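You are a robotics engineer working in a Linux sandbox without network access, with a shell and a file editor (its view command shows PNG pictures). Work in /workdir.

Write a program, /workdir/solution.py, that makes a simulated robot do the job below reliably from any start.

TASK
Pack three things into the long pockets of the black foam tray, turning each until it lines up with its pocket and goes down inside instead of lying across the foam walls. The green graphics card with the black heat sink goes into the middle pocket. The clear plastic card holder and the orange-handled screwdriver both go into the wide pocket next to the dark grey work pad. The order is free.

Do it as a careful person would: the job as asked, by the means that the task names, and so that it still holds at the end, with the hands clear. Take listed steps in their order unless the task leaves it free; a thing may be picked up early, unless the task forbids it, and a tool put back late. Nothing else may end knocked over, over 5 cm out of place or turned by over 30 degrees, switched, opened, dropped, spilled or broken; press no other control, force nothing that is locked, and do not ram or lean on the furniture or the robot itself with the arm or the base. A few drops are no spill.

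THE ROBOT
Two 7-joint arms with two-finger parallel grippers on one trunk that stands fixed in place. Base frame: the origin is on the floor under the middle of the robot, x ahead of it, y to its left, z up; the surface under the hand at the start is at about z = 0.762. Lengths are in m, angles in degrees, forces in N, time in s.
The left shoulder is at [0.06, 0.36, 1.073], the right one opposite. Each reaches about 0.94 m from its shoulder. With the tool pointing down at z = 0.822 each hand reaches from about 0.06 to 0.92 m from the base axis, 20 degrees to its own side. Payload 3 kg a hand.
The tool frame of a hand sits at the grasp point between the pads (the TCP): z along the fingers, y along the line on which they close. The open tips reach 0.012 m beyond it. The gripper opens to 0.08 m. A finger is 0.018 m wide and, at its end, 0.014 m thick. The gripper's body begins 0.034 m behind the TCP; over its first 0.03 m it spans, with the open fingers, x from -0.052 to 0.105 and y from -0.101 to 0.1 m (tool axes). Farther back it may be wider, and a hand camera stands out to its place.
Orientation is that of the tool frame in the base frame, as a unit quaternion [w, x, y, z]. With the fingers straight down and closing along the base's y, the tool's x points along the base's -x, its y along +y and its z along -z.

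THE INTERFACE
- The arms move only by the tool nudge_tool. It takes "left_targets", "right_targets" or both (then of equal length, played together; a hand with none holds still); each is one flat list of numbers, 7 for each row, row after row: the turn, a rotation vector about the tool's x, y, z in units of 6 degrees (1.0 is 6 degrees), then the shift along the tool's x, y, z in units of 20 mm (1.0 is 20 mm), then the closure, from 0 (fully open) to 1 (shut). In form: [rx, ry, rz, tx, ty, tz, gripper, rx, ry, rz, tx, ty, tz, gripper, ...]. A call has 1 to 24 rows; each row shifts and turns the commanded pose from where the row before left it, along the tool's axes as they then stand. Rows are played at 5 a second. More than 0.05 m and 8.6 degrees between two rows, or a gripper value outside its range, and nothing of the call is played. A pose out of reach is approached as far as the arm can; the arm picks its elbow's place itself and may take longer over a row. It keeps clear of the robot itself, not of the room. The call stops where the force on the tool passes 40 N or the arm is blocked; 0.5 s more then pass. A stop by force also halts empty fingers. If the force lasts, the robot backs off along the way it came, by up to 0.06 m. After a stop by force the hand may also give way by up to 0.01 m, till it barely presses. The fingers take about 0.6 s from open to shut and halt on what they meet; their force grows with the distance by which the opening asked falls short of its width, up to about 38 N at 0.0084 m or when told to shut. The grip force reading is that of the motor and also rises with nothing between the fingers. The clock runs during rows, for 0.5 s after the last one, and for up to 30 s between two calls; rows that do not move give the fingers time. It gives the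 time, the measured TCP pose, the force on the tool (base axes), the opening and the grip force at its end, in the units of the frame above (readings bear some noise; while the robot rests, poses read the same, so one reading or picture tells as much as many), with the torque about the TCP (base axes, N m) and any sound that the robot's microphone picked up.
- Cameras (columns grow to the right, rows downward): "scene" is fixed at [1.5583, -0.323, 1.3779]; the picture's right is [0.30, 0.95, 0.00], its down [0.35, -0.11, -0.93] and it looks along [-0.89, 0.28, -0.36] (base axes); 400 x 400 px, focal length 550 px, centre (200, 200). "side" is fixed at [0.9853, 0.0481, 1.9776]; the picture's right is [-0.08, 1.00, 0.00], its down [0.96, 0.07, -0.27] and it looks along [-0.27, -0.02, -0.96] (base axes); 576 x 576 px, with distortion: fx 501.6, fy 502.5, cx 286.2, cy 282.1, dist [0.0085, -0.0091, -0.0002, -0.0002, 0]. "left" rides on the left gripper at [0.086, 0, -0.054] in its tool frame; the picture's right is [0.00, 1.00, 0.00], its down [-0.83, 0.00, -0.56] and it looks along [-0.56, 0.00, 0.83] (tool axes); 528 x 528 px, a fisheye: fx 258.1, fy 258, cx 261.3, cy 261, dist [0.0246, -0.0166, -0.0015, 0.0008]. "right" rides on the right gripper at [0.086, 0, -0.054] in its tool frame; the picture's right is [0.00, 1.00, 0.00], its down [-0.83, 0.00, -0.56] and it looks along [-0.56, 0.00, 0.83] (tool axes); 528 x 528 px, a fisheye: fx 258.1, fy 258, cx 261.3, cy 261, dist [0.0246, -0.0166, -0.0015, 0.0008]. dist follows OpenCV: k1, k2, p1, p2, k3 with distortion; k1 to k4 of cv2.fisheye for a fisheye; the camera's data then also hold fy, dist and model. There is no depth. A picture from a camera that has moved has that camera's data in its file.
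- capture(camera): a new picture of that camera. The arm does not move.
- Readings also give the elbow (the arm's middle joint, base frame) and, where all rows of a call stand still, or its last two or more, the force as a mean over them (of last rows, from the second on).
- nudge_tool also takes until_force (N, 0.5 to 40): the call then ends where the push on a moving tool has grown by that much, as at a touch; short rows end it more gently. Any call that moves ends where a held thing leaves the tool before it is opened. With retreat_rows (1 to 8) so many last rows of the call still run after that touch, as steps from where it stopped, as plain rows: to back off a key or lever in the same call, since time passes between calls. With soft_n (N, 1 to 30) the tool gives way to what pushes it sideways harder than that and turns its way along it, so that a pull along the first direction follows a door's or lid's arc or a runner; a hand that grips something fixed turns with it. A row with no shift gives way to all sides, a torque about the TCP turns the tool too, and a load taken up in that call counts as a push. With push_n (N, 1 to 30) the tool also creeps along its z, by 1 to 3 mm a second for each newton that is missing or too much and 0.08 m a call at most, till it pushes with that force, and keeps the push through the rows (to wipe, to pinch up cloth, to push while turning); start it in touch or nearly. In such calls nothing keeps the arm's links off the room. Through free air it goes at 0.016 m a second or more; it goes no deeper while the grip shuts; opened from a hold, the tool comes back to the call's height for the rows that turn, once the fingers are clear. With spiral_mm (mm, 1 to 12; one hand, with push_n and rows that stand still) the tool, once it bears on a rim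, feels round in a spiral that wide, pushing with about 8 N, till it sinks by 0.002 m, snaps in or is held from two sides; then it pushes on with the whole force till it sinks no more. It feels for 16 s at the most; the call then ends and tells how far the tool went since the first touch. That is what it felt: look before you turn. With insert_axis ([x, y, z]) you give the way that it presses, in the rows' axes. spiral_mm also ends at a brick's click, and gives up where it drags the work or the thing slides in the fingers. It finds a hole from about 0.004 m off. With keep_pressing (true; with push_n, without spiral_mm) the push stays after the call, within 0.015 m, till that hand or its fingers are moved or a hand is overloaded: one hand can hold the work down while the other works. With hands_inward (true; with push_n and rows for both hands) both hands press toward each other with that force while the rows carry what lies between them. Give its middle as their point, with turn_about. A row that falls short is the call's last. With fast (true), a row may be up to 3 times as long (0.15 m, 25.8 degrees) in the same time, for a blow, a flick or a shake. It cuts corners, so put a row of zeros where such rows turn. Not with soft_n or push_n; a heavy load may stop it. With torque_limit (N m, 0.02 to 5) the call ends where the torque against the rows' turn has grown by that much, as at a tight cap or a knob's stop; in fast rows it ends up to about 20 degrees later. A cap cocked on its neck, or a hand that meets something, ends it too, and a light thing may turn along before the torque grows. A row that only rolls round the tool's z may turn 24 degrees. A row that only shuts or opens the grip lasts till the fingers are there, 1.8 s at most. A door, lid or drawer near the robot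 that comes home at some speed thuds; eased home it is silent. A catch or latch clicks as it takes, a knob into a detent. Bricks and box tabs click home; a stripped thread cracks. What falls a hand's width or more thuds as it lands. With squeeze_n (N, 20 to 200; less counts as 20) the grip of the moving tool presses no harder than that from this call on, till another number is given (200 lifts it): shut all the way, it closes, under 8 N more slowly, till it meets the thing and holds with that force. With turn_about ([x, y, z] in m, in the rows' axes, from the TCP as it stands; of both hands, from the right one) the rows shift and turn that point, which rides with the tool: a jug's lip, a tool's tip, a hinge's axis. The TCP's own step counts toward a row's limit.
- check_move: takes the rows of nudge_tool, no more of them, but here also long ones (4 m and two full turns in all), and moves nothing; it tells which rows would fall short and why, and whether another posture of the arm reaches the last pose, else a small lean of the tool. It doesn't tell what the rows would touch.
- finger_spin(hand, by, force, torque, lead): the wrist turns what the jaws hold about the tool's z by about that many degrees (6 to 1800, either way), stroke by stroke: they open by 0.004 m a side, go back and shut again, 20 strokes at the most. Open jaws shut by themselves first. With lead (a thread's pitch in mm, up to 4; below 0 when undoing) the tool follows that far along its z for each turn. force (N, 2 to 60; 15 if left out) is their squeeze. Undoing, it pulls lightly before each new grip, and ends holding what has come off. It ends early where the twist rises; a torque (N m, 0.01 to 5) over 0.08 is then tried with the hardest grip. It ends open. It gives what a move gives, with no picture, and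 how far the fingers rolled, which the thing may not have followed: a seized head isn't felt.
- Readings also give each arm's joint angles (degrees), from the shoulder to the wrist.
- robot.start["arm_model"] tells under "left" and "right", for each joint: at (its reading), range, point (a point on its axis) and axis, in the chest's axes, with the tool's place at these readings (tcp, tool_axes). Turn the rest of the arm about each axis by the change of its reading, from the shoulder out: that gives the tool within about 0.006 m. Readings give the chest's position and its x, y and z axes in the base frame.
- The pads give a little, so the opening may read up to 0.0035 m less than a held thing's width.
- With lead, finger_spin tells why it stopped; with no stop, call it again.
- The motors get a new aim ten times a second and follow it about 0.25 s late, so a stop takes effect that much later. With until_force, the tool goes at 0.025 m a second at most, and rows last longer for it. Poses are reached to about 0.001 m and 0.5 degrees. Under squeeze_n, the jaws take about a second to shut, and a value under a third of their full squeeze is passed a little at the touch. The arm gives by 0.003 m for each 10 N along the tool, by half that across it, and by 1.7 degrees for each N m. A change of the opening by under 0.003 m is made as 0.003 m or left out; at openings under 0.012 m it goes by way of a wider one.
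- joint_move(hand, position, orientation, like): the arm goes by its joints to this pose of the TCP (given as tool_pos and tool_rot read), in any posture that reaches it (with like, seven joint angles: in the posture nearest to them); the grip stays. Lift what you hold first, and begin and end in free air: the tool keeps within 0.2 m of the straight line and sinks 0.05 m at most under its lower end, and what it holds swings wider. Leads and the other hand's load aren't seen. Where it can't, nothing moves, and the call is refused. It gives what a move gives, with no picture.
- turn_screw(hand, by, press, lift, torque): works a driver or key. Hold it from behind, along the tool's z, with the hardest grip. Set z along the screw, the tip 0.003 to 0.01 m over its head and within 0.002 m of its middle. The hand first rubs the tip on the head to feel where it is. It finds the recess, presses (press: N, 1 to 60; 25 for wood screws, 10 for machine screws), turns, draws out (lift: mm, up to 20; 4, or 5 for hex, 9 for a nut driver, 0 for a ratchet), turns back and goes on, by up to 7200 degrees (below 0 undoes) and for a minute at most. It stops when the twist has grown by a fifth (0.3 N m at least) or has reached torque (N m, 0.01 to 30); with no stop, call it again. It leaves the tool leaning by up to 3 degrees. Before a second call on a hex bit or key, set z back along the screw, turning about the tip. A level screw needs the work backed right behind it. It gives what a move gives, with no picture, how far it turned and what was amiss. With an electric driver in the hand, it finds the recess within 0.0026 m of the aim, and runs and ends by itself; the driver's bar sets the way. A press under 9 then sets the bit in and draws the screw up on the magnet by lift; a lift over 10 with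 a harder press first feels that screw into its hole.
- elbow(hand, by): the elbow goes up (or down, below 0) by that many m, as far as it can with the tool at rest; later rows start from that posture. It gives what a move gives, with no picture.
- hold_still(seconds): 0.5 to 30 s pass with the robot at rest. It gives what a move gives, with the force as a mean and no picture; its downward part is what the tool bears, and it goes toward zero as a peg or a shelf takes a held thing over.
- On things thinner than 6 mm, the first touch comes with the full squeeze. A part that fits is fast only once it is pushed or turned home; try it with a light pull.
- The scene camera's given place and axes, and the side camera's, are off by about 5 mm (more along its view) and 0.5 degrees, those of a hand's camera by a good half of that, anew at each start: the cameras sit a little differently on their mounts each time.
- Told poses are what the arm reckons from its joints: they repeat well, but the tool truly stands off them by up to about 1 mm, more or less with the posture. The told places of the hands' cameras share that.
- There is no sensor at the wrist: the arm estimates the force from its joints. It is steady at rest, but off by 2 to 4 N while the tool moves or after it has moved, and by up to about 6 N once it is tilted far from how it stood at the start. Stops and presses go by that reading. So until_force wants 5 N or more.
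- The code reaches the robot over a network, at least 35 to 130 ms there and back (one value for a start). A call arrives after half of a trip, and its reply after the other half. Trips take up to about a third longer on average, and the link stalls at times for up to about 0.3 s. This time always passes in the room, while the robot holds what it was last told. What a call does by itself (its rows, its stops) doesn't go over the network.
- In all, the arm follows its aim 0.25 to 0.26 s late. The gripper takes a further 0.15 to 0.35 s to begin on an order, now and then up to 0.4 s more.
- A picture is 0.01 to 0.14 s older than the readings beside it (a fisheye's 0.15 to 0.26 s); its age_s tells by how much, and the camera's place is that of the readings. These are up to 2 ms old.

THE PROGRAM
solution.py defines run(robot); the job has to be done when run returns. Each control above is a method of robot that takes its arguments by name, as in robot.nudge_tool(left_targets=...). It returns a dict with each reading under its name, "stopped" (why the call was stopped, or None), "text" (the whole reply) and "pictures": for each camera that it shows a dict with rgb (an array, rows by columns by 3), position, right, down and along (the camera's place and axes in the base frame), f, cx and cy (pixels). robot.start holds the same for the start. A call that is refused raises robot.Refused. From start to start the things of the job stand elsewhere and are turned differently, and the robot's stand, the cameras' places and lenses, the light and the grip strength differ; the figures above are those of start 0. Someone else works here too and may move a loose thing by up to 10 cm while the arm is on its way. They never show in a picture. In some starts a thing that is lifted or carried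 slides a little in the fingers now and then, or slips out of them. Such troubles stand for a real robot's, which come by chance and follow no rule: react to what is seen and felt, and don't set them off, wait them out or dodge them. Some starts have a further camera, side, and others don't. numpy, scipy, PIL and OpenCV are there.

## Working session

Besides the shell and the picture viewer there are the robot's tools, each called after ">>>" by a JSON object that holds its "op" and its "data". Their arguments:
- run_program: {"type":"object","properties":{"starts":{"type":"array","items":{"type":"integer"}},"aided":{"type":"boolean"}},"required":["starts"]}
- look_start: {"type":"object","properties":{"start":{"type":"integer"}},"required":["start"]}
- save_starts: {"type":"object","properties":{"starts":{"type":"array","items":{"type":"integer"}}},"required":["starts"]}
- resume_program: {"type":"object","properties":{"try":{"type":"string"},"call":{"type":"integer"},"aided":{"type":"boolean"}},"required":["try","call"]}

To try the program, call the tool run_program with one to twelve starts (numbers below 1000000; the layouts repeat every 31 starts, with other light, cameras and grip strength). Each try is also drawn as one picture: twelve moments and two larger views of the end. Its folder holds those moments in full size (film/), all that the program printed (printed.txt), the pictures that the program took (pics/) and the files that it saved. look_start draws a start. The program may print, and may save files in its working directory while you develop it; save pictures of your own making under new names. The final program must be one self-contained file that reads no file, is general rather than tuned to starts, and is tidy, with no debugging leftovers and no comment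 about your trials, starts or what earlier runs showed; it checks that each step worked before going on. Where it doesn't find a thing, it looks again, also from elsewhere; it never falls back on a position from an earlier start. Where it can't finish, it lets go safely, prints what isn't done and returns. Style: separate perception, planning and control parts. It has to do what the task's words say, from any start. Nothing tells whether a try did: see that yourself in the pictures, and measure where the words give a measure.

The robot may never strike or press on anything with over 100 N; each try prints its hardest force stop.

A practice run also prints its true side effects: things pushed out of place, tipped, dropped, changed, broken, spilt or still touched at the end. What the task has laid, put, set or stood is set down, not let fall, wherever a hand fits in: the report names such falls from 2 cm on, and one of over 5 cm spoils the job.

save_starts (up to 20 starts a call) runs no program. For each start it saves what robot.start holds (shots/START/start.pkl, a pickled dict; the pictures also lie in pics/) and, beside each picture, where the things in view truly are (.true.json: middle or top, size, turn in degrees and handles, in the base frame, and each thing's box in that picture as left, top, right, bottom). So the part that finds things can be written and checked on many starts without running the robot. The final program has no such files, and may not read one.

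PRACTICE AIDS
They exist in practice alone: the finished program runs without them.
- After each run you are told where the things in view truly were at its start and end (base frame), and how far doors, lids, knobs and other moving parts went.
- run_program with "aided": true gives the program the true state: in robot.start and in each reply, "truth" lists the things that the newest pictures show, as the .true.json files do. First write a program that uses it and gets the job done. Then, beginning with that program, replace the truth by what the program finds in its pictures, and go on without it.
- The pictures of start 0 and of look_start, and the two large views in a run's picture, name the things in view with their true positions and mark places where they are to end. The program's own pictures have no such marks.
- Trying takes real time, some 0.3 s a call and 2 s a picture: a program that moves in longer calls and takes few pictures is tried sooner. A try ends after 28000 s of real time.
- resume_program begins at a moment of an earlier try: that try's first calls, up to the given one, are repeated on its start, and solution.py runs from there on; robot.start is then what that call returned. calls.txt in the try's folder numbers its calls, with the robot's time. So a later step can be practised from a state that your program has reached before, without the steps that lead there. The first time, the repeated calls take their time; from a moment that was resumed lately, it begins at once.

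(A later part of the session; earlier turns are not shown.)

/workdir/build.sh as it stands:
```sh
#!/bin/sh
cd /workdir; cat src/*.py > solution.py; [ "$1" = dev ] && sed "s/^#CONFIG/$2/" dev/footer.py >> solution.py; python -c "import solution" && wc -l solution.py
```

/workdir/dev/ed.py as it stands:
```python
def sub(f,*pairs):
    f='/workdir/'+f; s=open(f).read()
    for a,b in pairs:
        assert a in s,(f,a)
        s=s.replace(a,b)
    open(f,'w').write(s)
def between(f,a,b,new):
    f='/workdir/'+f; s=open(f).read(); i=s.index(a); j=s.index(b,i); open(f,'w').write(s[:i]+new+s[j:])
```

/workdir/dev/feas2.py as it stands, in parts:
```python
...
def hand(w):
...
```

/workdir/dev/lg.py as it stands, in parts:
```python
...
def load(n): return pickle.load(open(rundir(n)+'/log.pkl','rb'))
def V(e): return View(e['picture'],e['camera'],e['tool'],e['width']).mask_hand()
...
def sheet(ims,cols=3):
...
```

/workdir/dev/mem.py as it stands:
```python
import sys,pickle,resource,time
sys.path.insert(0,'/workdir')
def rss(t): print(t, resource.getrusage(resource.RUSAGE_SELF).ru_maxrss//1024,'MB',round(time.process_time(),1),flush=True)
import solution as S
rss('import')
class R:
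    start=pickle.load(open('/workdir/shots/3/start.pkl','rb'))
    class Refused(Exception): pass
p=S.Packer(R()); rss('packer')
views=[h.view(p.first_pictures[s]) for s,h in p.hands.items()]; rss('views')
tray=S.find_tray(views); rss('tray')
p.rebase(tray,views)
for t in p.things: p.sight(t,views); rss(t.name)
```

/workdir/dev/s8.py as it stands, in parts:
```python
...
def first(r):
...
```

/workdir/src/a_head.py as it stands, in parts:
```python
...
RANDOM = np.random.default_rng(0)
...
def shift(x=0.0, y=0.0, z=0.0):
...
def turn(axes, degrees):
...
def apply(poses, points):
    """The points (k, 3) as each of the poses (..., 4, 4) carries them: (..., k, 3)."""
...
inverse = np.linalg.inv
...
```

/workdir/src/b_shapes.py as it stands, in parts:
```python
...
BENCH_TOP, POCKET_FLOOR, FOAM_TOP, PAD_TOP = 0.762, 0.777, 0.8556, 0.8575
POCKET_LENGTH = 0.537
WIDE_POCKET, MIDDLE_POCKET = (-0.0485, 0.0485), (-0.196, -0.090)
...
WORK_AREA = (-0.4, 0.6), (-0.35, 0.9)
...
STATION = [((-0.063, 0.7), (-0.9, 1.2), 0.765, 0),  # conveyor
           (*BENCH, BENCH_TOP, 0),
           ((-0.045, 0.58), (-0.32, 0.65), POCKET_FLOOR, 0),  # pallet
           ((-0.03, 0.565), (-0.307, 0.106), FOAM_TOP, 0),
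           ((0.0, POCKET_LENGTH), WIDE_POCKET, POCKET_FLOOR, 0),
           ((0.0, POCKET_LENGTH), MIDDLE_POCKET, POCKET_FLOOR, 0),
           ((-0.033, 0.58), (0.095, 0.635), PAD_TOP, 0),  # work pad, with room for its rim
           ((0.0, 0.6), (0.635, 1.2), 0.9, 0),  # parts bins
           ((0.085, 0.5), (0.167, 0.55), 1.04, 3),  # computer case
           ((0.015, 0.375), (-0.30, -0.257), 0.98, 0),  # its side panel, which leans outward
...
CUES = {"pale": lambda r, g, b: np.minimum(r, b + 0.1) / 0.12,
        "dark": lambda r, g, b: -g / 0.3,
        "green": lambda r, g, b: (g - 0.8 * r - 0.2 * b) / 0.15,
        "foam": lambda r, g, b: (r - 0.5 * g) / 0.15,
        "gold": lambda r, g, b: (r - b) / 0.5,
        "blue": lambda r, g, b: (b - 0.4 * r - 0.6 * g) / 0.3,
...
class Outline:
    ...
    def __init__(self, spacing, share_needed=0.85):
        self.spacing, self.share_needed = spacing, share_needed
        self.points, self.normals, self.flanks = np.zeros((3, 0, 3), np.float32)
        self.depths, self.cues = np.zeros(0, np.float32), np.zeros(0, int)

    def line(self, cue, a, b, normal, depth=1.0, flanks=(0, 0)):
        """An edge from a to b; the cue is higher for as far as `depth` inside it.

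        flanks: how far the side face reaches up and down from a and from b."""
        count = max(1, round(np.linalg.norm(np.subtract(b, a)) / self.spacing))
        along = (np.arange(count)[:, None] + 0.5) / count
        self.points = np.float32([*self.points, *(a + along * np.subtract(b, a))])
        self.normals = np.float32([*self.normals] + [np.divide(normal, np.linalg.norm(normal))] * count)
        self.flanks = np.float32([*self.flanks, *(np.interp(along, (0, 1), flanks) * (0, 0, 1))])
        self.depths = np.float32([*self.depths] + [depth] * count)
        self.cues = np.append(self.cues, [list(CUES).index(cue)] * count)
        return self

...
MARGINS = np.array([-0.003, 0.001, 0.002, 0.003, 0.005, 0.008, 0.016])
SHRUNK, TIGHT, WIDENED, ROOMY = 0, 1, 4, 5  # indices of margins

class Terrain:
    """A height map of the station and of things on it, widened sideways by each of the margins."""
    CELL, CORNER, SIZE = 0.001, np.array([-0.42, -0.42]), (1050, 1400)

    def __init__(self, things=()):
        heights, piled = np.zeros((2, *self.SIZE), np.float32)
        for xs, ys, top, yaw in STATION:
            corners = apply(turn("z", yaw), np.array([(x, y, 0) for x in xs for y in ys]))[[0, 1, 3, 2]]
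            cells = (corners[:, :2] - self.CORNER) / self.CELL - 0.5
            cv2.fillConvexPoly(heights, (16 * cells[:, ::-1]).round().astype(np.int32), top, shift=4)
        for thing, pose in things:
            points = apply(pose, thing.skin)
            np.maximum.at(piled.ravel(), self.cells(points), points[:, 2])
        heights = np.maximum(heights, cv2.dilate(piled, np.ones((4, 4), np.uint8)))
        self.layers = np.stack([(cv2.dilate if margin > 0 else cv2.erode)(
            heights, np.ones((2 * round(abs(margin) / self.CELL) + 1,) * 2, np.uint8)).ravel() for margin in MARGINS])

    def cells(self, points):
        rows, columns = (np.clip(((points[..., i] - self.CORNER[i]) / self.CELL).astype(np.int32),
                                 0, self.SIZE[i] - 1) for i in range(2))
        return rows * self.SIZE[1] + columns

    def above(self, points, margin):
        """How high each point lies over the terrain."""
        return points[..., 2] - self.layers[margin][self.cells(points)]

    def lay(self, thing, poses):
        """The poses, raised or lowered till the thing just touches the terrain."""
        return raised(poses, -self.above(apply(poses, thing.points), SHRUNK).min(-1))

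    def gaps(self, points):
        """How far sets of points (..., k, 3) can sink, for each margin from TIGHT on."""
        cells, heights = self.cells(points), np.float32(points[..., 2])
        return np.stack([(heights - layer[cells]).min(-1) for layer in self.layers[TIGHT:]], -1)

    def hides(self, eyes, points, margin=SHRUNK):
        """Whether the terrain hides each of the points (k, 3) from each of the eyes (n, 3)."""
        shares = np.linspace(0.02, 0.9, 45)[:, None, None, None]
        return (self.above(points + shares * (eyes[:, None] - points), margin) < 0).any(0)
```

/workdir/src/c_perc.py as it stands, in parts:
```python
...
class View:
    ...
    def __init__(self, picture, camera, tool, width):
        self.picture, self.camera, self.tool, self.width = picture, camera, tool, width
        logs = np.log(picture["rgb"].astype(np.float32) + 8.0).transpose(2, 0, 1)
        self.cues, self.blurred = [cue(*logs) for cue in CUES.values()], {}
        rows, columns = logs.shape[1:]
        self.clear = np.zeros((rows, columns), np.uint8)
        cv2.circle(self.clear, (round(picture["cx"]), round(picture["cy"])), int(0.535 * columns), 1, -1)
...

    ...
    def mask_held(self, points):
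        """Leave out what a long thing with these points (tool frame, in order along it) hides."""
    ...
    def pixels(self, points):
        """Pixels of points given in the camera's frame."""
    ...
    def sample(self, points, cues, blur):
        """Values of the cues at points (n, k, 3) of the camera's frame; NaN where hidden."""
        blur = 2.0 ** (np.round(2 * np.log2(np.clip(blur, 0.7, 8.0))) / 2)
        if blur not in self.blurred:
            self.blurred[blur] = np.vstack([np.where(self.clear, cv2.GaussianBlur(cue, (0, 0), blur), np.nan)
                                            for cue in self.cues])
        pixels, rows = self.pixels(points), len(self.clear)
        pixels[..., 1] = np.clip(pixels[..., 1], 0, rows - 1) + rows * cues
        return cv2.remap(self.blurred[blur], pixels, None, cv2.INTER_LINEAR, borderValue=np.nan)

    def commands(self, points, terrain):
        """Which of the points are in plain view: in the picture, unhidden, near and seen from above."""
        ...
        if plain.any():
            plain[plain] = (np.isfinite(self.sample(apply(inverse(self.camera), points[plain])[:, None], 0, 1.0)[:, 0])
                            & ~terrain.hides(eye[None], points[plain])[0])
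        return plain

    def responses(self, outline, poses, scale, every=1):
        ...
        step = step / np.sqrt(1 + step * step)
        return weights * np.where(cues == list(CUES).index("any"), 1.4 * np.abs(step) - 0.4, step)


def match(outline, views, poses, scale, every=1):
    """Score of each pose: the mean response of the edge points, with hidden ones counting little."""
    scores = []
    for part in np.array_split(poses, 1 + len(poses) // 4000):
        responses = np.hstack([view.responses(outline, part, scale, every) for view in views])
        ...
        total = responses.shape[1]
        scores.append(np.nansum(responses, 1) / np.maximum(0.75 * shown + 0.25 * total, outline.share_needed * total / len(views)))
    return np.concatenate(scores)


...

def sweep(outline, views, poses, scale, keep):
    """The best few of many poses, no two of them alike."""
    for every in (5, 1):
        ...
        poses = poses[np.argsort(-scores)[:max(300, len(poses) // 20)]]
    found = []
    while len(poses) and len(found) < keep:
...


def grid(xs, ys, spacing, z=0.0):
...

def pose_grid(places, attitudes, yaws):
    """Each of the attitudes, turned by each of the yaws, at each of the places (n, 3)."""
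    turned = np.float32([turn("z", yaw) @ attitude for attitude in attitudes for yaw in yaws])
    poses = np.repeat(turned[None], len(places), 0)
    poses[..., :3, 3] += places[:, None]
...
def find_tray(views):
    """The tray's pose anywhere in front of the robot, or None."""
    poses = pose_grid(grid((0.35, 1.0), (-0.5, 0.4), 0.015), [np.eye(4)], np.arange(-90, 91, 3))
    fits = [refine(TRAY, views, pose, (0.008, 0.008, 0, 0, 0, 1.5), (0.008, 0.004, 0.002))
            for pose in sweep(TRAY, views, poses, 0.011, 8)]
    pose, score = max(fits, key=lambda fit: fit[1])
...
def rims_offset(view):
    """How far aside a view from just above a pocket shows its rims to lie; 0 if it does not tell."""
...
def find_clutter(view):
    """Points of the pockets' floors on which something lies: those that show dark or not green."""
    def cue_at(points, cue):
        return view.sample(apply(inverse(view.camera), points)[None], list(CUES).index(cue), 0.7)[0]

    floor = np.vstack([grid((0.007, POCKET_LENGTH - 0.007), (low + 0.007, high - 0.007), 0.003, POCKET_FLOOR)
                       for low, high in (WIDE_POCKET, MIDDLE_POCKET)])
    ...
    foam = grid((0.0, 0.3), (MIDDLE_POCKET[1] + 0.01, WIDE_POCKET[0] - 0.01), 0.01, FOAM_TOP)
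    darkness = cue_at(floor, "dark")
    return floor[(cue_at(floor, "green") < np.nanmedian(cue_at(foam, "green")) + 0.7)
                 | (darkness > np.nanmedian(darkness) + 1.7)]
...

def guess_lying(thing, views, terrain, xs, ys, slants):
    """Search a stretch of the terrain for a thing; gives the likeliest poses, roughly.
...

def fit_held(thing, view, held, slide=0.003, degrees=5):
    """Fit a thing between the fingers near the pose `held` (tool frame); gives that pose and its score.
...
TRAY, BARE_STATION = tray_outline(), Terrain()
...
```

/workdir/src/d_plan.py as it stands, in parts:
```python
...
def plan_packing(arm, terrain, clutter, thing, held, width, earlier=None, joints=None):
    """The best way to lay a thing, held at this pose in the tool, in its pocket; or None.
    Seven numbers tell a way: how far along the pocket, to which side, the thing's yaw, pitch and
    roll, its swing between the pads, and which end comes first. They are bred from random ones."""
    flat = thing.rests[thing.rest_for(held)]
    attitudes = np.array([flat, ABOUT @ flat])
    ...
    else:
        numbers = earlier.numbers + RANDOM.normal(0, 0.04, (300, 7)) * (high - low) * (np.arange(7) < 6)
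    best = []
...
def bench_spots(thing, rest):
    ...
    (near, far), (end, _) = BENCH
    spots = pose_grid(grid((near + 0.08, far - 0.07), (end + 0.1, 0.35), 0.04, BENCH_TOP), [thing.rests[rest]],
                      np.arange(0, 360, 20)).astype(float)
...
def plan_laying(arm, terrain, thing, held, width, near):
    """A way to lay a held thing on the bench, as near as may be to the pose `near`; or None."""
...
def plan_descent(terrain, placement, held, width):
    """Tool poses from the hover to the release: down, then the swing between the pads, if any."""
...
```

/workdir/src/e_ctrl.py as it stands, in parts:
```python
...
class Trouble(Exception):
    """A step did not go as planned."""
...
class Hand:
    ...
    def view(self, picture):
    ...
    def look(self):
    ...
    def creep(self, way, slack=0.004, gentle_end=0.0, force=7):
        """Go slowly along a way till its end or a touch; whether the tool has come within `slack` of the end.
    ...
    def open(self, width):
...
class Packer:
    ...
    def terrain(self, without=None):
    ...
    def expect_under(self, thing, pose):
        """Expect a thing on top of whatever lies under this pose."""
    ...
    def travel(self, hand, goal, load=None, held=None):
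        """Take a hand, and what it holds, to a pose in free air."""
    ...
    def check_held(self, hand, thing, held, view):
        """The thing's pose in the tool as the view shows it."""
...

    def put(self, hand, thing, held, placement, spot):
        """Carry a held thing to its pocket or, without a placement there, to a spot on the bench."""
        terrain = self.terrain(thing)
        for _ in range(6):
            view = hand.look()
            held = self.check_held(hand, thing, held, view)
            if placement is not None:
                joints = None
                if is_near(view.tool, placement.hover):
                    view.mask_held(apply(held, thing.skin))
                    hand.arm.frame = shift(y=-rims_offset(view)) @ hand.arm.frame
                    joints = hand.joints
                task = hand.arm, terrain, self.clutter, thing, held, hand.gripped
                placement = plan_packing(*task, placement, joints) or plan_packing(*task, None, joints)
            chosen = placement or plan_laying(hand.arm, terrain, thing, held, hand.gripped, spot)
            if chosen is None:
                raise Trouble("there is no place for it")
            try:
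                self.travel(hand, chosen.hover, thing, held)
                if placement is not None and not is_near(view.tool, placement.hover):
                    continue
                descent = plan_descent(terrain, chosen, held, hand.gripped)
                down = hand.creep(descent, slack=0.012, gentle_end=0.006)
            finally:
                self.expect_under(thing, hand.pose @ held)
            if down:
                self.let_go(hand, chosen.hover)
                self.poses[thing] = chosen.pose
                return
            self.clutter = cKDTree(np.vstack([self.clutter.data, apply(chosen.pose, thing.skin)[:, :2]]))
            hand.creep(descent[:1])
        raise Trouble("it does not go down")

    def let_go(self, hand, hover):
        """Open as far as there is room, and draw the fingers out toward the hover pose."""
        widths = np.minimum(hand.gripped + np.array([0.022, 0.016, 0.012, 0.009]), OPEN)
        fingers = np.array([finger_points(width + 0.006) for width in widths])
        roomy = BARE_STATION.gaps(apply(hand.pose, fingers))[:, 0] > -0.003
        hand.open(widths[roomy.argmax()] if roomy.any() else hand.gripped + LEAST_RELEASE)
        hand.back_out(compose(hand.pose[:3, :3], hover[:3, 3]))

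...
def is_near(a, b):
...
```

View /workdir/dev/m.png

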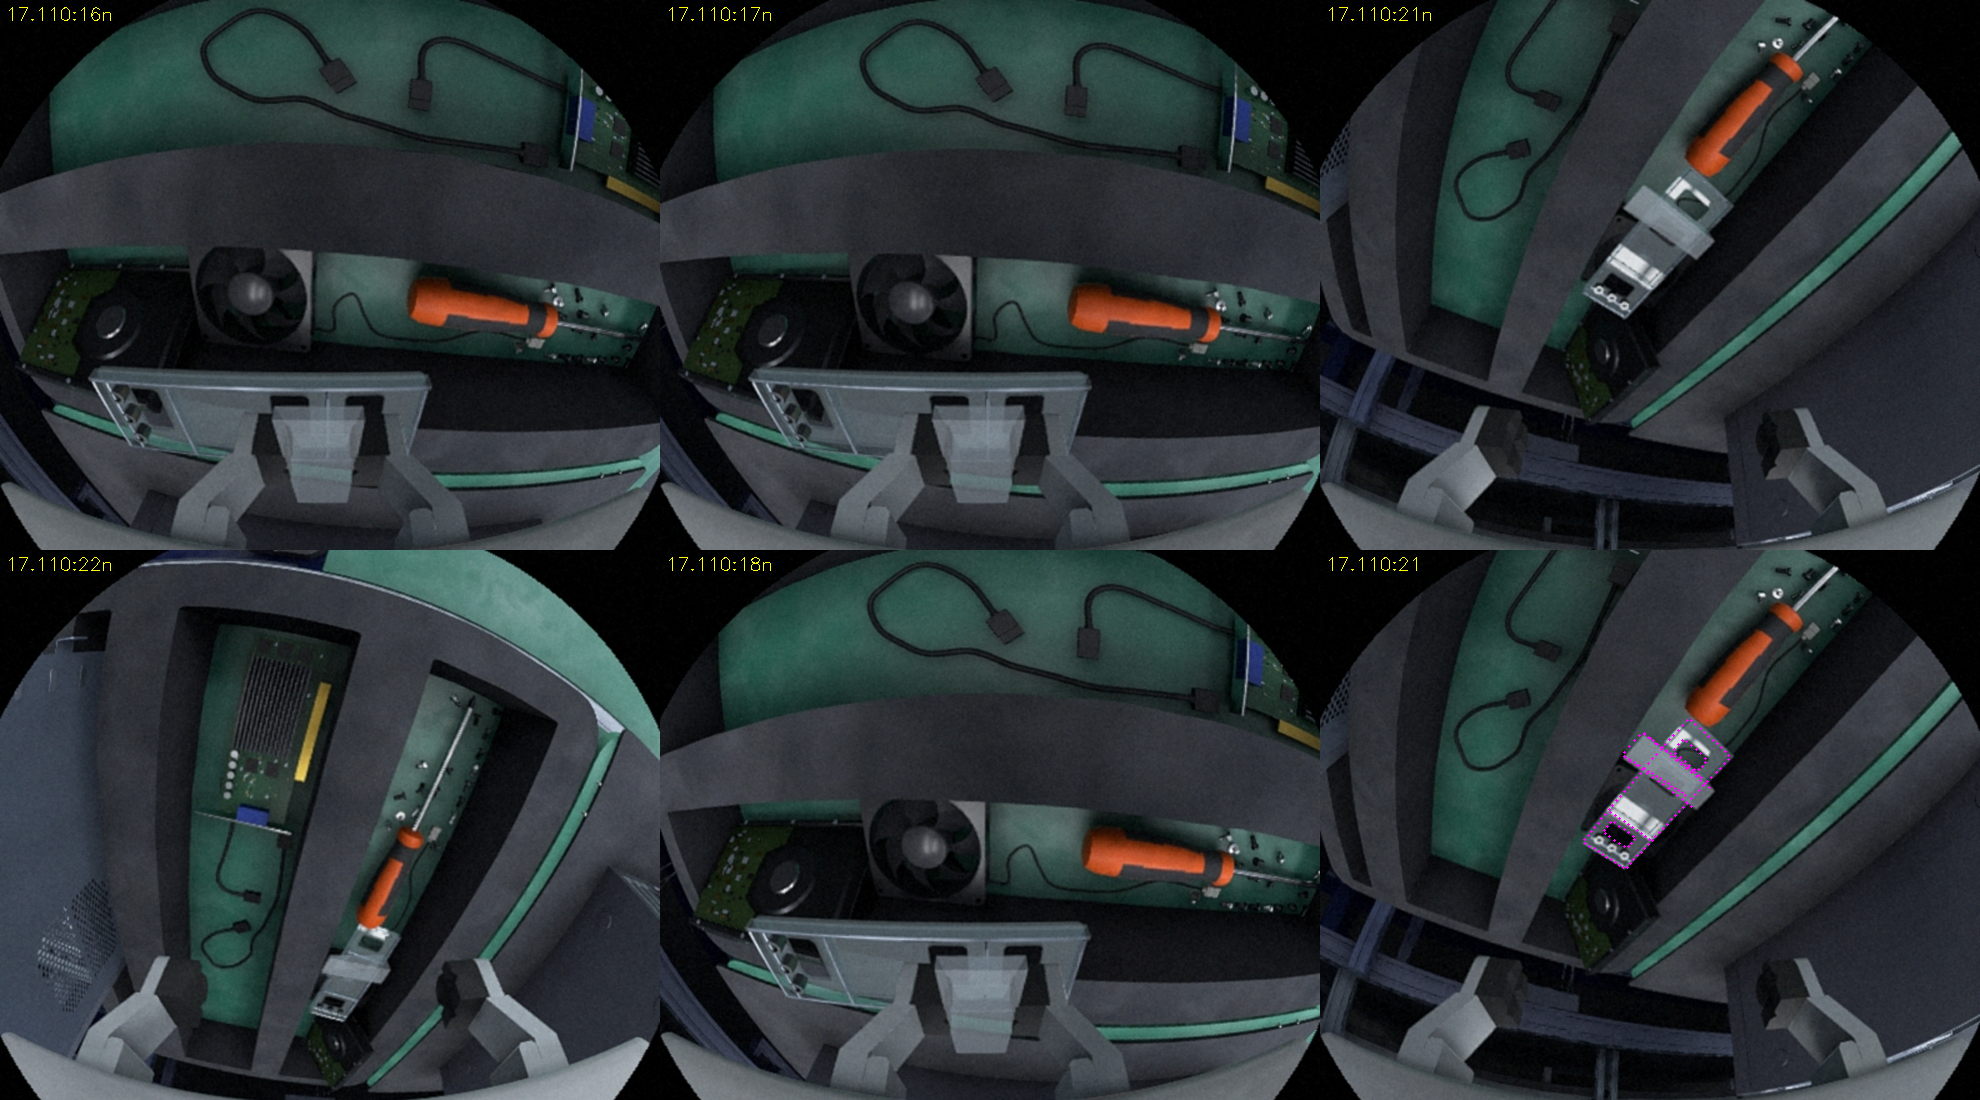

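```bash
cd /workdir && ./build.sh && cd dev && python mem.py; cat > pk.py <<'E'
from lg import *
# rectified picture of the wide pocket at several heights
def rect(e,z,xs=(-0.02,0.56),ys=(-0.21,0.07),k=2500):
    v=V(e); X,Y=np.meshgrid(np.arange(xs[0],xs[1],1/k),np.arange(ys[1],ys[0],-1/k))
    P=np.stack([X,Y,np.full_like(X,z)],-1).reshape(-1,3)
    px=v.pixels(apply(inverse(v.camera),P)).reshape(*X.shape,2)
    im=cv2.remap(e['picture']['rgb'],px,None,cv2.INTER_CUBIC); im=(255*(im/255)**.6).astype(np.uint8)
    for x in np.arange(0,.56,.05): c=int((x-xs[0])*k); cv2.line(im,(c,0),(c,12),(255,255,0)); cv2.putText(im,f'{x:.2f}',(c+2,22),0,.4,(255,255,0))
    for y in (-.0485,0,.0485): r=int((ys[1]-y)*k); cv2.line(im,(0,r),(im.shape[1],r),(255,0,255)) if y else None
    return im
L=load('17.110')
sheet([rect(L[16],z,ys=(-.07,.07)) for z in (.777,.802,.855)]+[rect(L[21],.802,ys=(-.07,.07))],1)
E
python pk.py
```

```text
1572 solution.py
import 171 MB 0.6
packer 188 MB 1.3
views 188 MB 1.3
tray 279 MB 3.0
graphics card 401 MB 5.4
screwdriver 405 MB 6.9
card holder 434 MB 12.4
```

View /workdir/dev/m.png

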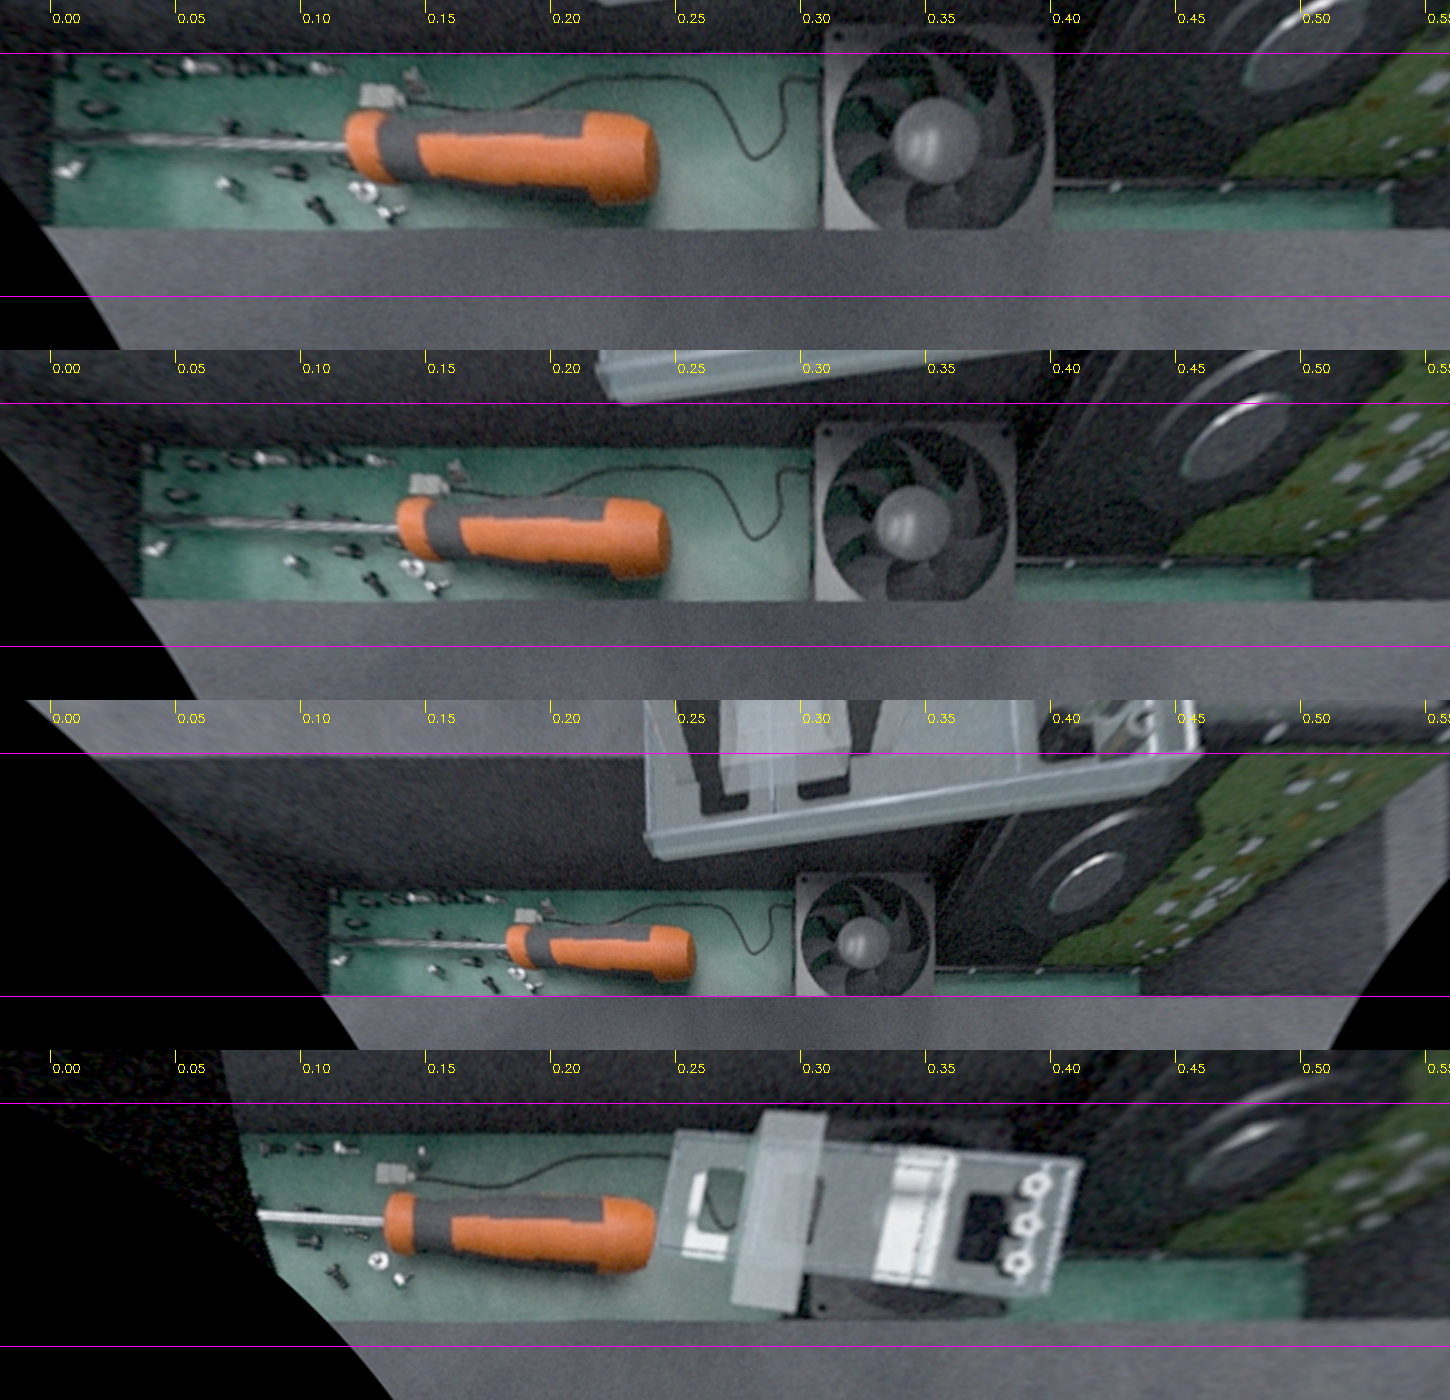

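```bash
cd /workdir/dev && grep -n "layers\|\.blurred\|sweep(" ../src/*.py | cut -c1-150 && cat > e1.py <<'E'
from ed import *
sub('src/b_shapes.py',
('''           ((0.0, POCKET_LENGTH), MIDDLE_POCKET, POCKET_FLOOR, 0),
''','''           ((0.0, POCKET_LENGTH), MIDDLE_POCKET, POCKET_FLOOR, 0),
           ((0.304, 0.387), WIDE_POCKET, 0.802, 0),  # fan, stored at the wide pocket's far end
           ((0.387, POCKET_LENGTH), WIDE_POCKET, FOAM_TOP, 0),  # hard disk, which leans there
'''))
between('src/b_shapes.py','class Terrain:','    def lay(self','''class Terrain:
    """A height map of the station and of things on it, widened sideways by each of the margins."""
    CELL, CORNER, SIZE = 0.001, np.array([-0.42, -0.42]), (1050, 1400)
    UNIT = np.float32(0.00002)  # of the heights, which are kept as whole numbers to save memory

    def __init__(self, things=()):
        heights, piled = np.zeros((2, *self.SIZE), np.uint16)
        for xs, ys, top, yaw in STATION:
            corners = apply(turn("z", yaw), np.array([(x, y, 0) for x in xs for y in ys]))[[0, 1, 3, 2]]
            cells = (corners[:, :2] - self.CORNER) / self.CELL - 0.5
            cv2.fillConvexPoly(heights, (16 * cells[:, ::-1]).round().astype(np.int32), round(top / self.UNIT), shift=4)
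        for thing, pose in things:
            points = apply(pose, thing.skin)
            np.maximum.at(piled.ravel(), self.cells(points), np.uint16(np.clip(points[:, 2], 0, 1.3) / self.UNIT))
        heights = np.maximum(heights, cv2.dilate(piled, np.ones((4, 4), np.uint8)))
        squares = [np.ones((2 * round(abs(margin) / self.CELL) + 1,) * 2, np.uint8) for margin in MARGINS]
        self.layers = [(cv2.dilate if margin > 0 else cv2.erode)(heights, square).ravel()
                       for margin, square in zip(MARGINS, squares)]

    def cells(self, points):
        rows, columns = (np.clip(((points[..., i] - self.CORNER[i]) / self.CELL).astype(np.int32),
                                 0, self.SIZE[i] - 1) for i in range(2))
        return rows * self.SIZE[1] + columns

    def above(self, points, margin):
        """How high each point lies over the terrain."""
        return points[..., 2] - self.UNIT * self.layers[margin][self.cells(points)]

''')
sub('src/b_shapes.py',
('(heights - layer[cells]).min(-1)','(heights - self.UNIT * layer[cells]).min(-1)'),
('''        shares = np.linspace(0.02, 0.9, 45)[:, None, None, None]
        return (self.above(points + shares * (eyes[:, None] - points), margin) < 0).any(0)''',
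'''        return np.any([self.above(points + share * (eyes[:, None] - points), margin) < 0
                       for share in np.linspace(0.02, 0.9, 45)], 0)'''))
sub('src/c_perc.py',
('''        logs = np.log(picture["rgb"].astype(np.float32) + 8.0).transpose(2, 0, 1)
        self.cues, self.blurred = [cue(*logs) for cue in CUES.values()], {}
        rows, columns = logs.shape[1:]
''','''        self.logs = np.log(picture["rgb"].astype(np.float32) + 8.0).transpose(2, 0, 1)
        self.cues_used, self.blurred = [], {}  # the pictures of the cues last asked for, by their blur
        rows, columns = self.logs.shape[1:]
'''),
('''        if blur not in self.blurred:
            self.blurred[blur] = np.vstack([np.where(self.clear, cv2.GaussianBlur(cue, (0, 0), blur), np.nan)
                                            for cue in self.cues])
        pixels, rows = self.pixels(points), len(self.clear)
        pixels[..., 1] = np.clip(pixels[..., 1], 0, rows - 1) + rows * cues
''','''        if not set(cues) <= set(self.cues_used):
            self.cues_used, self.blurred = sorted(set(cues)), {}
        if blur not in self.blurred:
            layers = [cv2.GaussianBlur(CUES[cue](*self.logs), (0, 0), blur) for cue in self.cues_used]
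            self.blurred[blur] = np.vstack(np.where(self.clear, layers, np.nan))
        pixels, rows = self.pixels(points), len(self.clear)
        pixels[..., 1] = np.clip(pixels[..., 1], 0, rows - 1) + rows * np.searchsorted(self.cues_used, cues)
'''),
('''            plain[plain] = (np.isfinite(self.sample(apply(inverse(self.camera), points[plain])[:, None], 0, 1.0)[:, 0])
                            & ~terrain.hides(eye[None], points[plain])[0])
''','''            plain[plain] = np.isfinite(self.cue_at(points[plain], "pale")) & ~terrain.hides(eye[None], points[plain])[0]
'''),
('''    def commands(self''','''    def cue_at(self, points, cue):
        return self.sample(apply(inverse(self.camera), points)[:, None], [cue], 0.7)[:, 0]

    def commands(self'''),
('cues == list(CUES).index("any")','cues == "any"'),
('''    def cue_at(points, cue):
        return view.sample(apply(inverse(view.camera), points)[None], list(CUES).index(cue), 0.7)[0]

''',''),
('cue_at(floor','view.cue_at(floor'),('cue_at(foam','view.cue_at(foam'),
('''    for part in np.array_split(poses, 1 + len(poses) // 4000):''','''    for part in np.array_split(poses, 1 + len(poses) * len(outline.points) // (100_000 * every)):'''),
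('''        scores.append(np.nansum(responses, 1) / np.maximum(0.75 * shown + 0.25 * total, outline.share_needed * total / len(views)))
''','''        counted = np.maximum(0.75 * shown + 0.25 * total, outline.share_needed * total / len(views))
        scores.append(np.nansum(responses, 1) / counted)
'''),
)
between('src/c_perc.py','def sweep(','    found = []','''def sweep(outline, views, batches, scale, keep):
    """The best few of many poses, no two of them alike. The poses come in batches, all much the same."""
    poses = np.vstack([batch[np.argsort(-match(outline, views, batch, scale, every=5))[:max(300, len(batch) // 20)]]
                       for batch in batches])
    poses = poses[np.argsort(-match(outline, views, poses, scale))[:max(300, len(poses) // 20)]]
''')
sub('src/c_perc.py',
('''    poses = pose_grid(grid((0.35, 1.0), (-0.5, 0.4), 0.015), [np.eye(4)], np.arange(-90, 91, 3))
''','''    poses = pose_grid(grid((0.35, 1.0), (-0.5, 0.4), 0.015), np.eye(4), np.arange(-90, 91, 3))
'''),('sweep(TRAY, views, poses,','sweep(TRAY, views, [poses],'),
('''def pose_grid(places, attitudes, yaws):
    """Each of the attitudes, turned by each of the yaws, at each of the places (n, 3)."""
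    turned = np.float32([turn("z", yaw) @ attitude for attitude in attitudes for yaw in yaws])
''','''def pose_grid(places, attitude, yaws):
    """The attitude, turned by each of the yaws, at each of the places (n, 3)."""
    turned = np.float32(turn("z", yaws[:, None]) @ attitude)
'''))
between('src/c_perc.py','def guess_lying','def fit_held','''def lying_poses(thing, terrain, places, rest, slants):
    """Poses of a thing on the terrain at these places; slanted ones only where they lie lower than level ones."""
    likely, level_heights = [], None
    for slant in slants:
        attitude = turn("YX", slant) @ shift(*-apply(rest, thing.middle[None])[0]) @ rest
        poses = pose_grid(places, attitude, np.arange(0, 360, 9))
        poses[:, 2, 3] -= terrain.above(apply(poses, np.float32(thing.corners)), SHRUNK).min(1)
        heights = apply(poses, np.float32(thing.middle[None]))[:, 0, 2]
        level_heights = heights if level_heights is None else level_heights
        likely.append(poses[heights <= level_heights])
    return np.vstack(likely)


def guess_lying(thing, views, terrain, xs, ys, slants):
    """Search a stretch of the terrain for a thing; gives the likeliest poses, roughly."""
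    places = grid(np.clip(xs, *WORK_AREA[0]), np.clip(ys, *WORK_AREA[1]), 0.008)
    places[:, 2] = -terrain.above(places, SHRUNK)
    places = places[(places[:, 2] > BENCH_TOP - 0.01) & (places[:, 2] < PAD_TOP + 0.01)]
    places = places[np.any([view.commands(places + (0, 0, 0.02), terrain) for view in views], 0)]
    if not len(places):
        return []
    parts, guesses = np.array_split(RANDOM.permutation(places), 1 + len(places) // 250), []
    for rest in thing.rests:
        batches = (lying_poses(thing, terrain, part, rest, slants) for part in parts)
        guesses += sweep(thing.outline, views, batches, 0.005, 6 if rest is thing.rests[0] else 3)
    return [pose.astype(float) for pose in guesses]


''')
sub('src/d_plan.py',('BENCH_TOP), [thing.rests[rest]],','BENCH_TOP), thing.rests[rest],'))
sub('src/b_shapes.py',('np.zeros(0, int)','np.zeros(0, str)'),('[list(CUES).index(cue)] * count','[cue] * count'))
E
python e1.py && cd .. && ./build.sh && cd dev && python mem2.py
```

```text
../src/b_shapes.py:330:        self.layers = np.stack([(cv2.dilate if margin > 0 else cv2.erode)(
../src/b_shapes.py:340:        return points[..., 2] - self.layers[margin][self.cells(points)]
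../src/b_shapes.py:349:        return np.stack([(heights - layer[cells]).min(-1) for layer in self.layers[TIGHT:]], -1)
../src/c_perc.py:13:        self.cues, self.blurred = [cue(*logs) for cue in CUES.values()], {}
../src/c_perc.py:25:        self.blurred.clear()
../src/c_perc.py:59:        if blur not in self.blurred:
../src/c_perc.py:60:            self.blurred[blur] = np.vstack([np.where(self.clear, cv2.GaussianBlur(cue, (0, 0), blur), np.nan)
../src/c_perc.py:64:        return cv2.remap(self.blurred[blur], pixels, None, cv2.INTER_LINEAR, borderValue=np.nan)
../src/c_perc.py:124:def sweep(outline, views, poses, scale, keep):
../src/c_perc.py:166:            for pose in sweep(TRAY, views, poses, 0.011, 8)]
../src/c_perc.py:264:        guesses += sweep(thing.outline, views, np.vstack(likely), 0.005, 6 if rest is thing.rests[0] else 3)
1581 solution.py
libs 77
import 107
packer peak+ 18 kept 3 rss 119 max 130 1.3
views peak+ 9 kept 6 rss 127 max 130 0.0
tray peak+ 44 kept 29 rss 162 max 172 2.5
graphics card peak+ 59 kept 28 rss 221 max 221 3.5
screwdriver peak+ 30 kept -50 rss 195 max 226 2.1
card holder peak+ 28 kept 3 rss 195 max 226 6.6
terrain peak+ 28 kept 19 rss 195 max 226 0.0
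look peak+ 7 kept 0 rss 195 max 226 0.1
transfer peak+ 54 kept 0 rss 176 max 226 3.1
route peak+ 41 kept 0 rss 176 max 226 0.3
transfer peak+ 97 kept 0 rss 214 max 252 7.3
route peak+ 38 kept 0 rss 214 max 252 0.3
transfer peak+ 28 kept 0 rss 214 max 252 1.2
route peak+ 42 kept 0 rss 214 max 252 0.3
slants peak+ 30 kept 3 rss 214 max 252 2.8
```

```bash
cd /workdir/dev && grep -n "\.gaps(" ../src/*.py | cut -c1-170
```

```text
../src/d_plan.py:107:        return 3 * crowding(terrain.gaps((middles[:, :, None] + self.ball_skins).reshape(len(joints), -1, 3)), 0.005)
../src/d_plan.py:161:    gaps = terrain.gaps(apply(routes, points))
../src/d_plan.py:194:    costs += 10 * crowding(terrain.gaps(apply(tools, hand_points(OPEN))), 0.04)
../src/d_plan.py:210:        costs[chosen] += crowding(terrain.gaps(apply(way_in, hand_points(opening))).min(1))
../src/d_plan.py:260:        own_gaps = terrain.gaps(apply(poses, thing.points))
../src/d_plan.py:261:        gaps = np.minimum(own_gaps, terrain.gaps(apply(tools, hand)) - HAND_GAP)
../src/d_plan.py:271:                 + 0.7 * np.maximum(arm.strain(tools), arm.strain(hovers)) + crowding(terrain.gaps(apply(hovers, hand))))
../src/d_plan.py:308:            + 10 * crowding(terrain.gaps(apply(spots, thing.points)), -0.003))
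../src/d_plan.py:328:    return raised(way, np.clip(HAND_GAP - terrain.gaps(apply(way, hand_points(width)))[:, 0], 0.0005, 0.03))
../src/e_ctrl.py:366:        roomy = BARE_STATION.gaps(apply(hand.pose, fingers))[:, 0] > -0.003
../src/e_ctrl.py:373:        room = BARE_STATION.gaps(apply(hover, hand_points(hand.width + LEAST_RELEASE)))[0] - HAND_GAP
../src/e_ctrl.py:385:                if rise > 0.01 and BARE_STATION.gaps(apply(hand.pose, hand_points(hand.width)))[-1] < 0.02:
```

```bash
cd /workdir && grep -n "plan_transfer\|plan_descent\|sight: card" runs/017_start110/trace.txt | cut -c1-200 | head -12; for s in 100 101 102 103 106 107 108 109 111; do grep "plan_descent" runs/017_start$s/trace.txt | tail -1 | cut -c1-170;  grep "sight: card holder" runs/017_start$s/trace.txt | tail -1 | cut -c1-90; done
```

```text
4:[0s c0] sight: card holder False None [0.44, 0.44, 0.32, 0.31, 0.35, 0.31, 0.16, 0.2, 0.36, 0.27, 0.18, 0.26, 0.46, 0.46] (5.4)
10:[30s c5] sight: card holder False None [0.23, 0.23, 0.26, 0.36, 0.25, 0.38, 0.31, 0.35, 0.29, 0.37, 0.4, 0.32, 0.4, 0.38] (2.0)
11:[30s c5] plan_transfer: right cost 4.6 grasp [45.0, -3.0, 18.0] ypr[0.0, 8.0, 0.0] open 0.062 spot None (2.6)
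14:[40s c8] plan_transfer: right cost 3.1 grasp [45.0, -3.0, 18.0] ypr[0.0, 8.0, 0.0] open 0.062 spot None (0.1)
22:[69s c21] plan_descent: cost 2.6 thing [79.2, -145.9, 806.9] ypr[-178.7, -22.0, 0.4] tool [45.1, -143.4, 840.1] ypr[-178.7, -13.1, 0.4] swing 0 (0.0)
26:[83s c27] plan_transfer: right cost 7.8 grasp [-42.0, 0.0, 3.0] ypr[-168.0, 15.0, 0.0] open 0.06 spot None (6.7)
29:[97s c32] plan_transfer: right cost 6.3 grasp [-42.0, 0.0, 3.0] ypr[-168.0, 15.0, 0.0] open 0.06 spot None (2.4)
37:[128s c45] plan_descent: cost 1.1 thing [190.2, 3.1, 814.7] ypr[177.0, 10.5, -0.6] tool [236.7, 0.3, 825.9] ypr[-3.2, 0.9, 0.7] swing 7 (0.0)
42:[147s c53] sight: card holder True [-149.2, 316.9, 762.0] ypr[-119.9, 0.0, 0.0] [0.57, 0.57, 0.33, 0.35, 0.34, 0.35, 0.37, 0.35, 0.3, 0.34, 0.33, 0.31, 0.58, 0.58] (2.2)
43:[147s c53] plan_transfer: left cost 8.5 grasp [-29.0, -8.0, 35.0] ypr[90.0, 0.0, 0.0] open 0.045 spot [-165.3, 160.5, 762.0] ypr[-80.0, 0.0, 0.0] (5.0)
46:[166s c58] sight: card holder True [-172.1, 415.1, 762.0] ypr[-120.1, 0.0, 0.0] [0.66, 0.51, 0.21, 0.22, 0.21, 0.18, 0.17, 0.16, 0.27, 0.19, 0.18, 0.19, 0.68, 0.51, 0.07, 0.11] (1.3)
47:[166s c58] plan_transfer: left cost 9.2 grasp [12.0, 12.0, 15.0] ypr[0.0, 0.0, 0.0] open 0.068 spot [-197.5, 198.4, 762.0] ypr[-60.0, 0.0, 0.0] (1.0)
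[221s c80] plan_descent: cost 1.0 thing [100.6, 5.0, 784.8] ypr[0.2, 2.6, -7.6] tool [71.8, 3.8, 822.7] ypr[90.3, 2.2, 2.6] swing 0 (0.0)
[241s c89] sight: card holder True [96.7, 2.0, 780.5] ypr[-0.6, -2.8, 0.4] [0.77, 0.77, 0.
[244s c96] plan_descent: cost 2.0 thing [222.1, 0.9, 789.5] ypr[-1.2, 0.2, -0.3] tool [193.6, -1.9, 832.1] ypr[88.7, -8.0, 0.2] swing 0 (0.0)
[261s c103] sight: card holder True [219.5, 9.8, 777.0] ypr[-2.9, 0.0, 0.0] [0.77, 0.76, 0
[214s c79] plan_descent: cost 6.0 thing [190.9, 1.0, 800.6] ypr[-0.5, 3.9, 2.7] tool [163.7, -9.3, 837.0] ypr[89.3, -2.9, 3.9] swing 0 (0.0)
[230s c86] sight: card holder True [188.8, 3.3, 787.0] ypr[-2.0, 6.3, 11.6] [0.56, 0.55, 0
[313s c85] plan_descent: cost 0.6 thing [193.7, -4.2, 780.0] ypr[179.8, -0.7, -3.5] tool [223.0, -0.8, 816.9] ypr[89.8, -0.1, 0.7] swing 0 (0.0)
[332s c93] sight: card holder True [195.8, -6.7, 785.6] ypr[-179.3, -2.4, 28.5] [0.53, 0.5
[334s c98] plan_descent: cost 2.0 thing [234.9, -0.5, 789.1] ypr[0.8, 0.8, -1.0] tool [206.3, -9.3, 826.2] ypr[90.8, 2.2, 0.8] swing 0 (0.0)
[352s c106] sight: card holder True [240.0, 2.9, 794.7] ypr[-1.0, -5.1, 1.7] [0.49, 0.55, 
[173s c63] plan_descent: cost 2.1 thing [234.9, -3.1, 790.2] ypr[1.5, 4.5, -3.2] tool [208.3, -6.1, 826.9] ypr[91.1, -4.9, 4.5] swing 0 (0.0)
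[191s c70] sight: card holder True [233.2, -0.9, 785.8] ypr[1.9, 3.0, 1.0] [0.77, 0.72, 0.
[207s c80] plan_descent: cost 2.8 thing [210.6, -2.5, 796.5] ypr[-2.9, -3.8, 0.6] tool [178.6, -8.0, 830.9] ypr[87.7, -8.1, -3.8] swing 0 (0.0)
[224s c87] sight: card holder True [210.4, -7.3, 786.8] ypr[-2.5, 3.8, -4.9] [0.48, 0.48, 
[289s c83] plan_descent: cost 2.8 thing [213.9, 0.1, 794.7] ypr[-3.5, -4.8, 6.2] tool [181.7, -13.2, 826.5] ypr[87.0, -6.5, -4.8] swing 0 (0.0)
[310s c90] sight: card holder True [210.4, -3.3, 789.3] ypr[-4.6, 0.0, 0.0] [0.75, 0.76, 0
[155s c62] plan_descent: cost 2.5 thing [219.5, -2.2, 794.6] ypr[0.8, -3.5, -5.5] tool [188.0, -11.0, 831.5] ypr[91.9, -18.1, -3.6] swing 0 (0.0)
[172s c69] sight: card holder True [213.1, 2.5, 792.1] ypr[-5.3, 0.9, -14.2] [0.25, 0.49, 
```

```bash
cd /workdir/dev && cat > e2.py <<'E'
from ed import *
import re
between('src/b_shapes.py','    def gaps(self','    def hides','''    def gaps(self, points):
        """How far sets of points (..., k, 3) can sink, for each margin from TIGHT on."""
        cells, heights = self.cells(points), np.float32(points[..., 2])
        return np.stack([(heights - self.UNIT * layer[cells]).min(-1) for layer in self.layers[TIGHT:]], -1)

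    def room(self, poses, points):
        """The gaps under the points (k, 3) as each of the poses (..., 4, 4) carries them."""
        parts = np.array_split(np.float32(poses).reshape(-1, 4, 4), 1 + poses.size * len(points) // 2_000_000)
        gaps = np.vstack([self.gaps(apply(part, np.float32(points))) for part in parts])
        return gaps.reshape(poses.shape[:-2] + gaps.shape[1:])

''')
for f in ('d_plan','e_ctrl'):
    p=f'/workdir/src/{f}.py'; s=open(p).read()
    out=''; i=0
    for m in list(re.finditer(r'\.gaps\(apply\(',s)):
        if s[m.end():].startswith('hand.pose, fingers'): continue
        j=m.end(); d=1
        while d: d+={'(':1,')':-1}.get(s[j],0); j+=1
        assert s[j]==')'
        out+=s[i:m.start()]+'.room('+s[m.end():j]; i=j+1
    open(p,'w').write(out+s[i:])
sub('src/d_plan.py',
('''    roll, its swing between the pads, and which end comes first. They are bred from random ones."""''',
 '''    roll, its swing between the pads, and which end comes first. They are bred from random ones
    or from the `earlier` ones."""'''),
('numbers = earlier.numbers + RANDOM','numbers = earlier + RANDOM'))
between('src/e_ctrl.py','    def put(self','    def let_go','''    def put(self, hand, thing, held, placement, spot):
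        """Carry a held thing to its pocket or, without a placement there, to a spot on the bench."""
        terrain, misses = self.terrain(thing), 0
        for _ in range(10):
            view = hand.look()
            held = self.check_held(hand, thing, held, view)
            if placement is not None:
                placement = self.replan(hand, terrain, thing, held, view, placement)
            chosen = placement or plan_laying(hand.arm, terrain, thing, held, hand.gripped, spot)
            if chosen is None:
                raise Trouble("there is no place for it")
            try:
                self.travel(hand, chosen.hover, thing, held)
                if placement is not None and not is_near(view.tool, placement.hover):
                    continue
                descent = plan_descent(terrain, chosen, held, hand.gripped)
                down = hand.creep(descent, slack=0.012, gentle_end=0.006)
            finally:
                self.expect_under(thing, hand.pose @ held)
            if down:
                self.let_go(hand, chosen.hover)
                self.poses[thing] = chosen.pose
                return
            hand.creep(descent[:1])
            self.clutter = cKDTree(np.vstack([self.clutter.data, apply(chosen.pose, thing.skin)[:, :2]]))
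            misses += 1
            placement = replace(placement, numbers=None) if placement and misses < 3 else None
        raise Trouble("it does not go down")

    def replan(self, hand, terrain, thing, held, view, placement):
        """The placement for the thing as it is held now; from over the pocket, the rims are sighted anew."""
        joints = None
        if is_near(view.tool, placement.hover):
            view.mask_held(apply(held, thing.skin))
            hand.arm.frame = shift(y=-rims_offset(view)) @ hand.arm.frame
            joints = hand.joints
        task = hand.arm, terrain, self.clutter, thing, held, hand.gripped
        return plan_packing(*task, placement.numbers, joints) or plan_packing(*task, None, joints)

''')
E
python e2.py && cd .. && ./build.sh && grep -n "\.room(" src/*.py | cut -c1-150 && cd dev && python mem2.py | tail -9
```

```text
1594 solution.py
src/d_plan.py:161:    gaps = terrain.room(routes, points)
src/d_plan.py:194:    costs += 10 * crowding(terrain.room(tools, hand_points(OPEN)), 0.04)
src/d_plan.py:210:        costs[chosen] += crowding(terrain.room(way_in, hand_points(opening)).min(1))
src/d_plan.py:261:        own_gaps = terrain.room(poses, thing.points)
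src/d_plan.py:262:        gaps = np.minimum(own_gaps, terrain.room(tools, hand) - HAND_GAP)
src/d_plan.py:272:                 + 0.7 * np.maximum(arm.strain(tools), arm.strain(hovers)) + crowding(terrain.room(hovers, hand)))
src/d_plan.py:309:            + 10 * crowding(terrain.room(spots, thing.points), -0.003))
src/d_plan.py:329:    return raised(way, np.clip(HAND_GAP - terrain.room(way, hand_points(width))[:, 0], 0.0005, 0.03))
src/e_ctrl.py:379:        room = BARE_STATION.room(hover, hand_points(hand.width + LEAST_RELEASE))[0] - HAND_GAP
src/e_ctrl.py:391:                if rise > 0.01 and BARE_STATION.room(hand.pose, hand_points(hand.width))[-1] < 0.02:
terrain peak+ 28 kept 19 rss 189 max 226 0.0
look peak+ 2 kept 0 rss 189 max 226 0.1
transfer peak+ 34 kept 0 rss 190 max 226 2.9
route peak+ 3 kept 0 rss 190 max 226 0.3
transfer peak+ 32 kept 0 rss 190 max 226 6.9
route peak+ 3 kept 0 rss 190 max 226 0.3
transfer peak+ 28 kept 0 rss 190 max 226 1.1
route peak+ 3 kept 0 rss 190 max 226 0.2
slants peak+ 30 kept 3 rss 190 max 226 2.5
```

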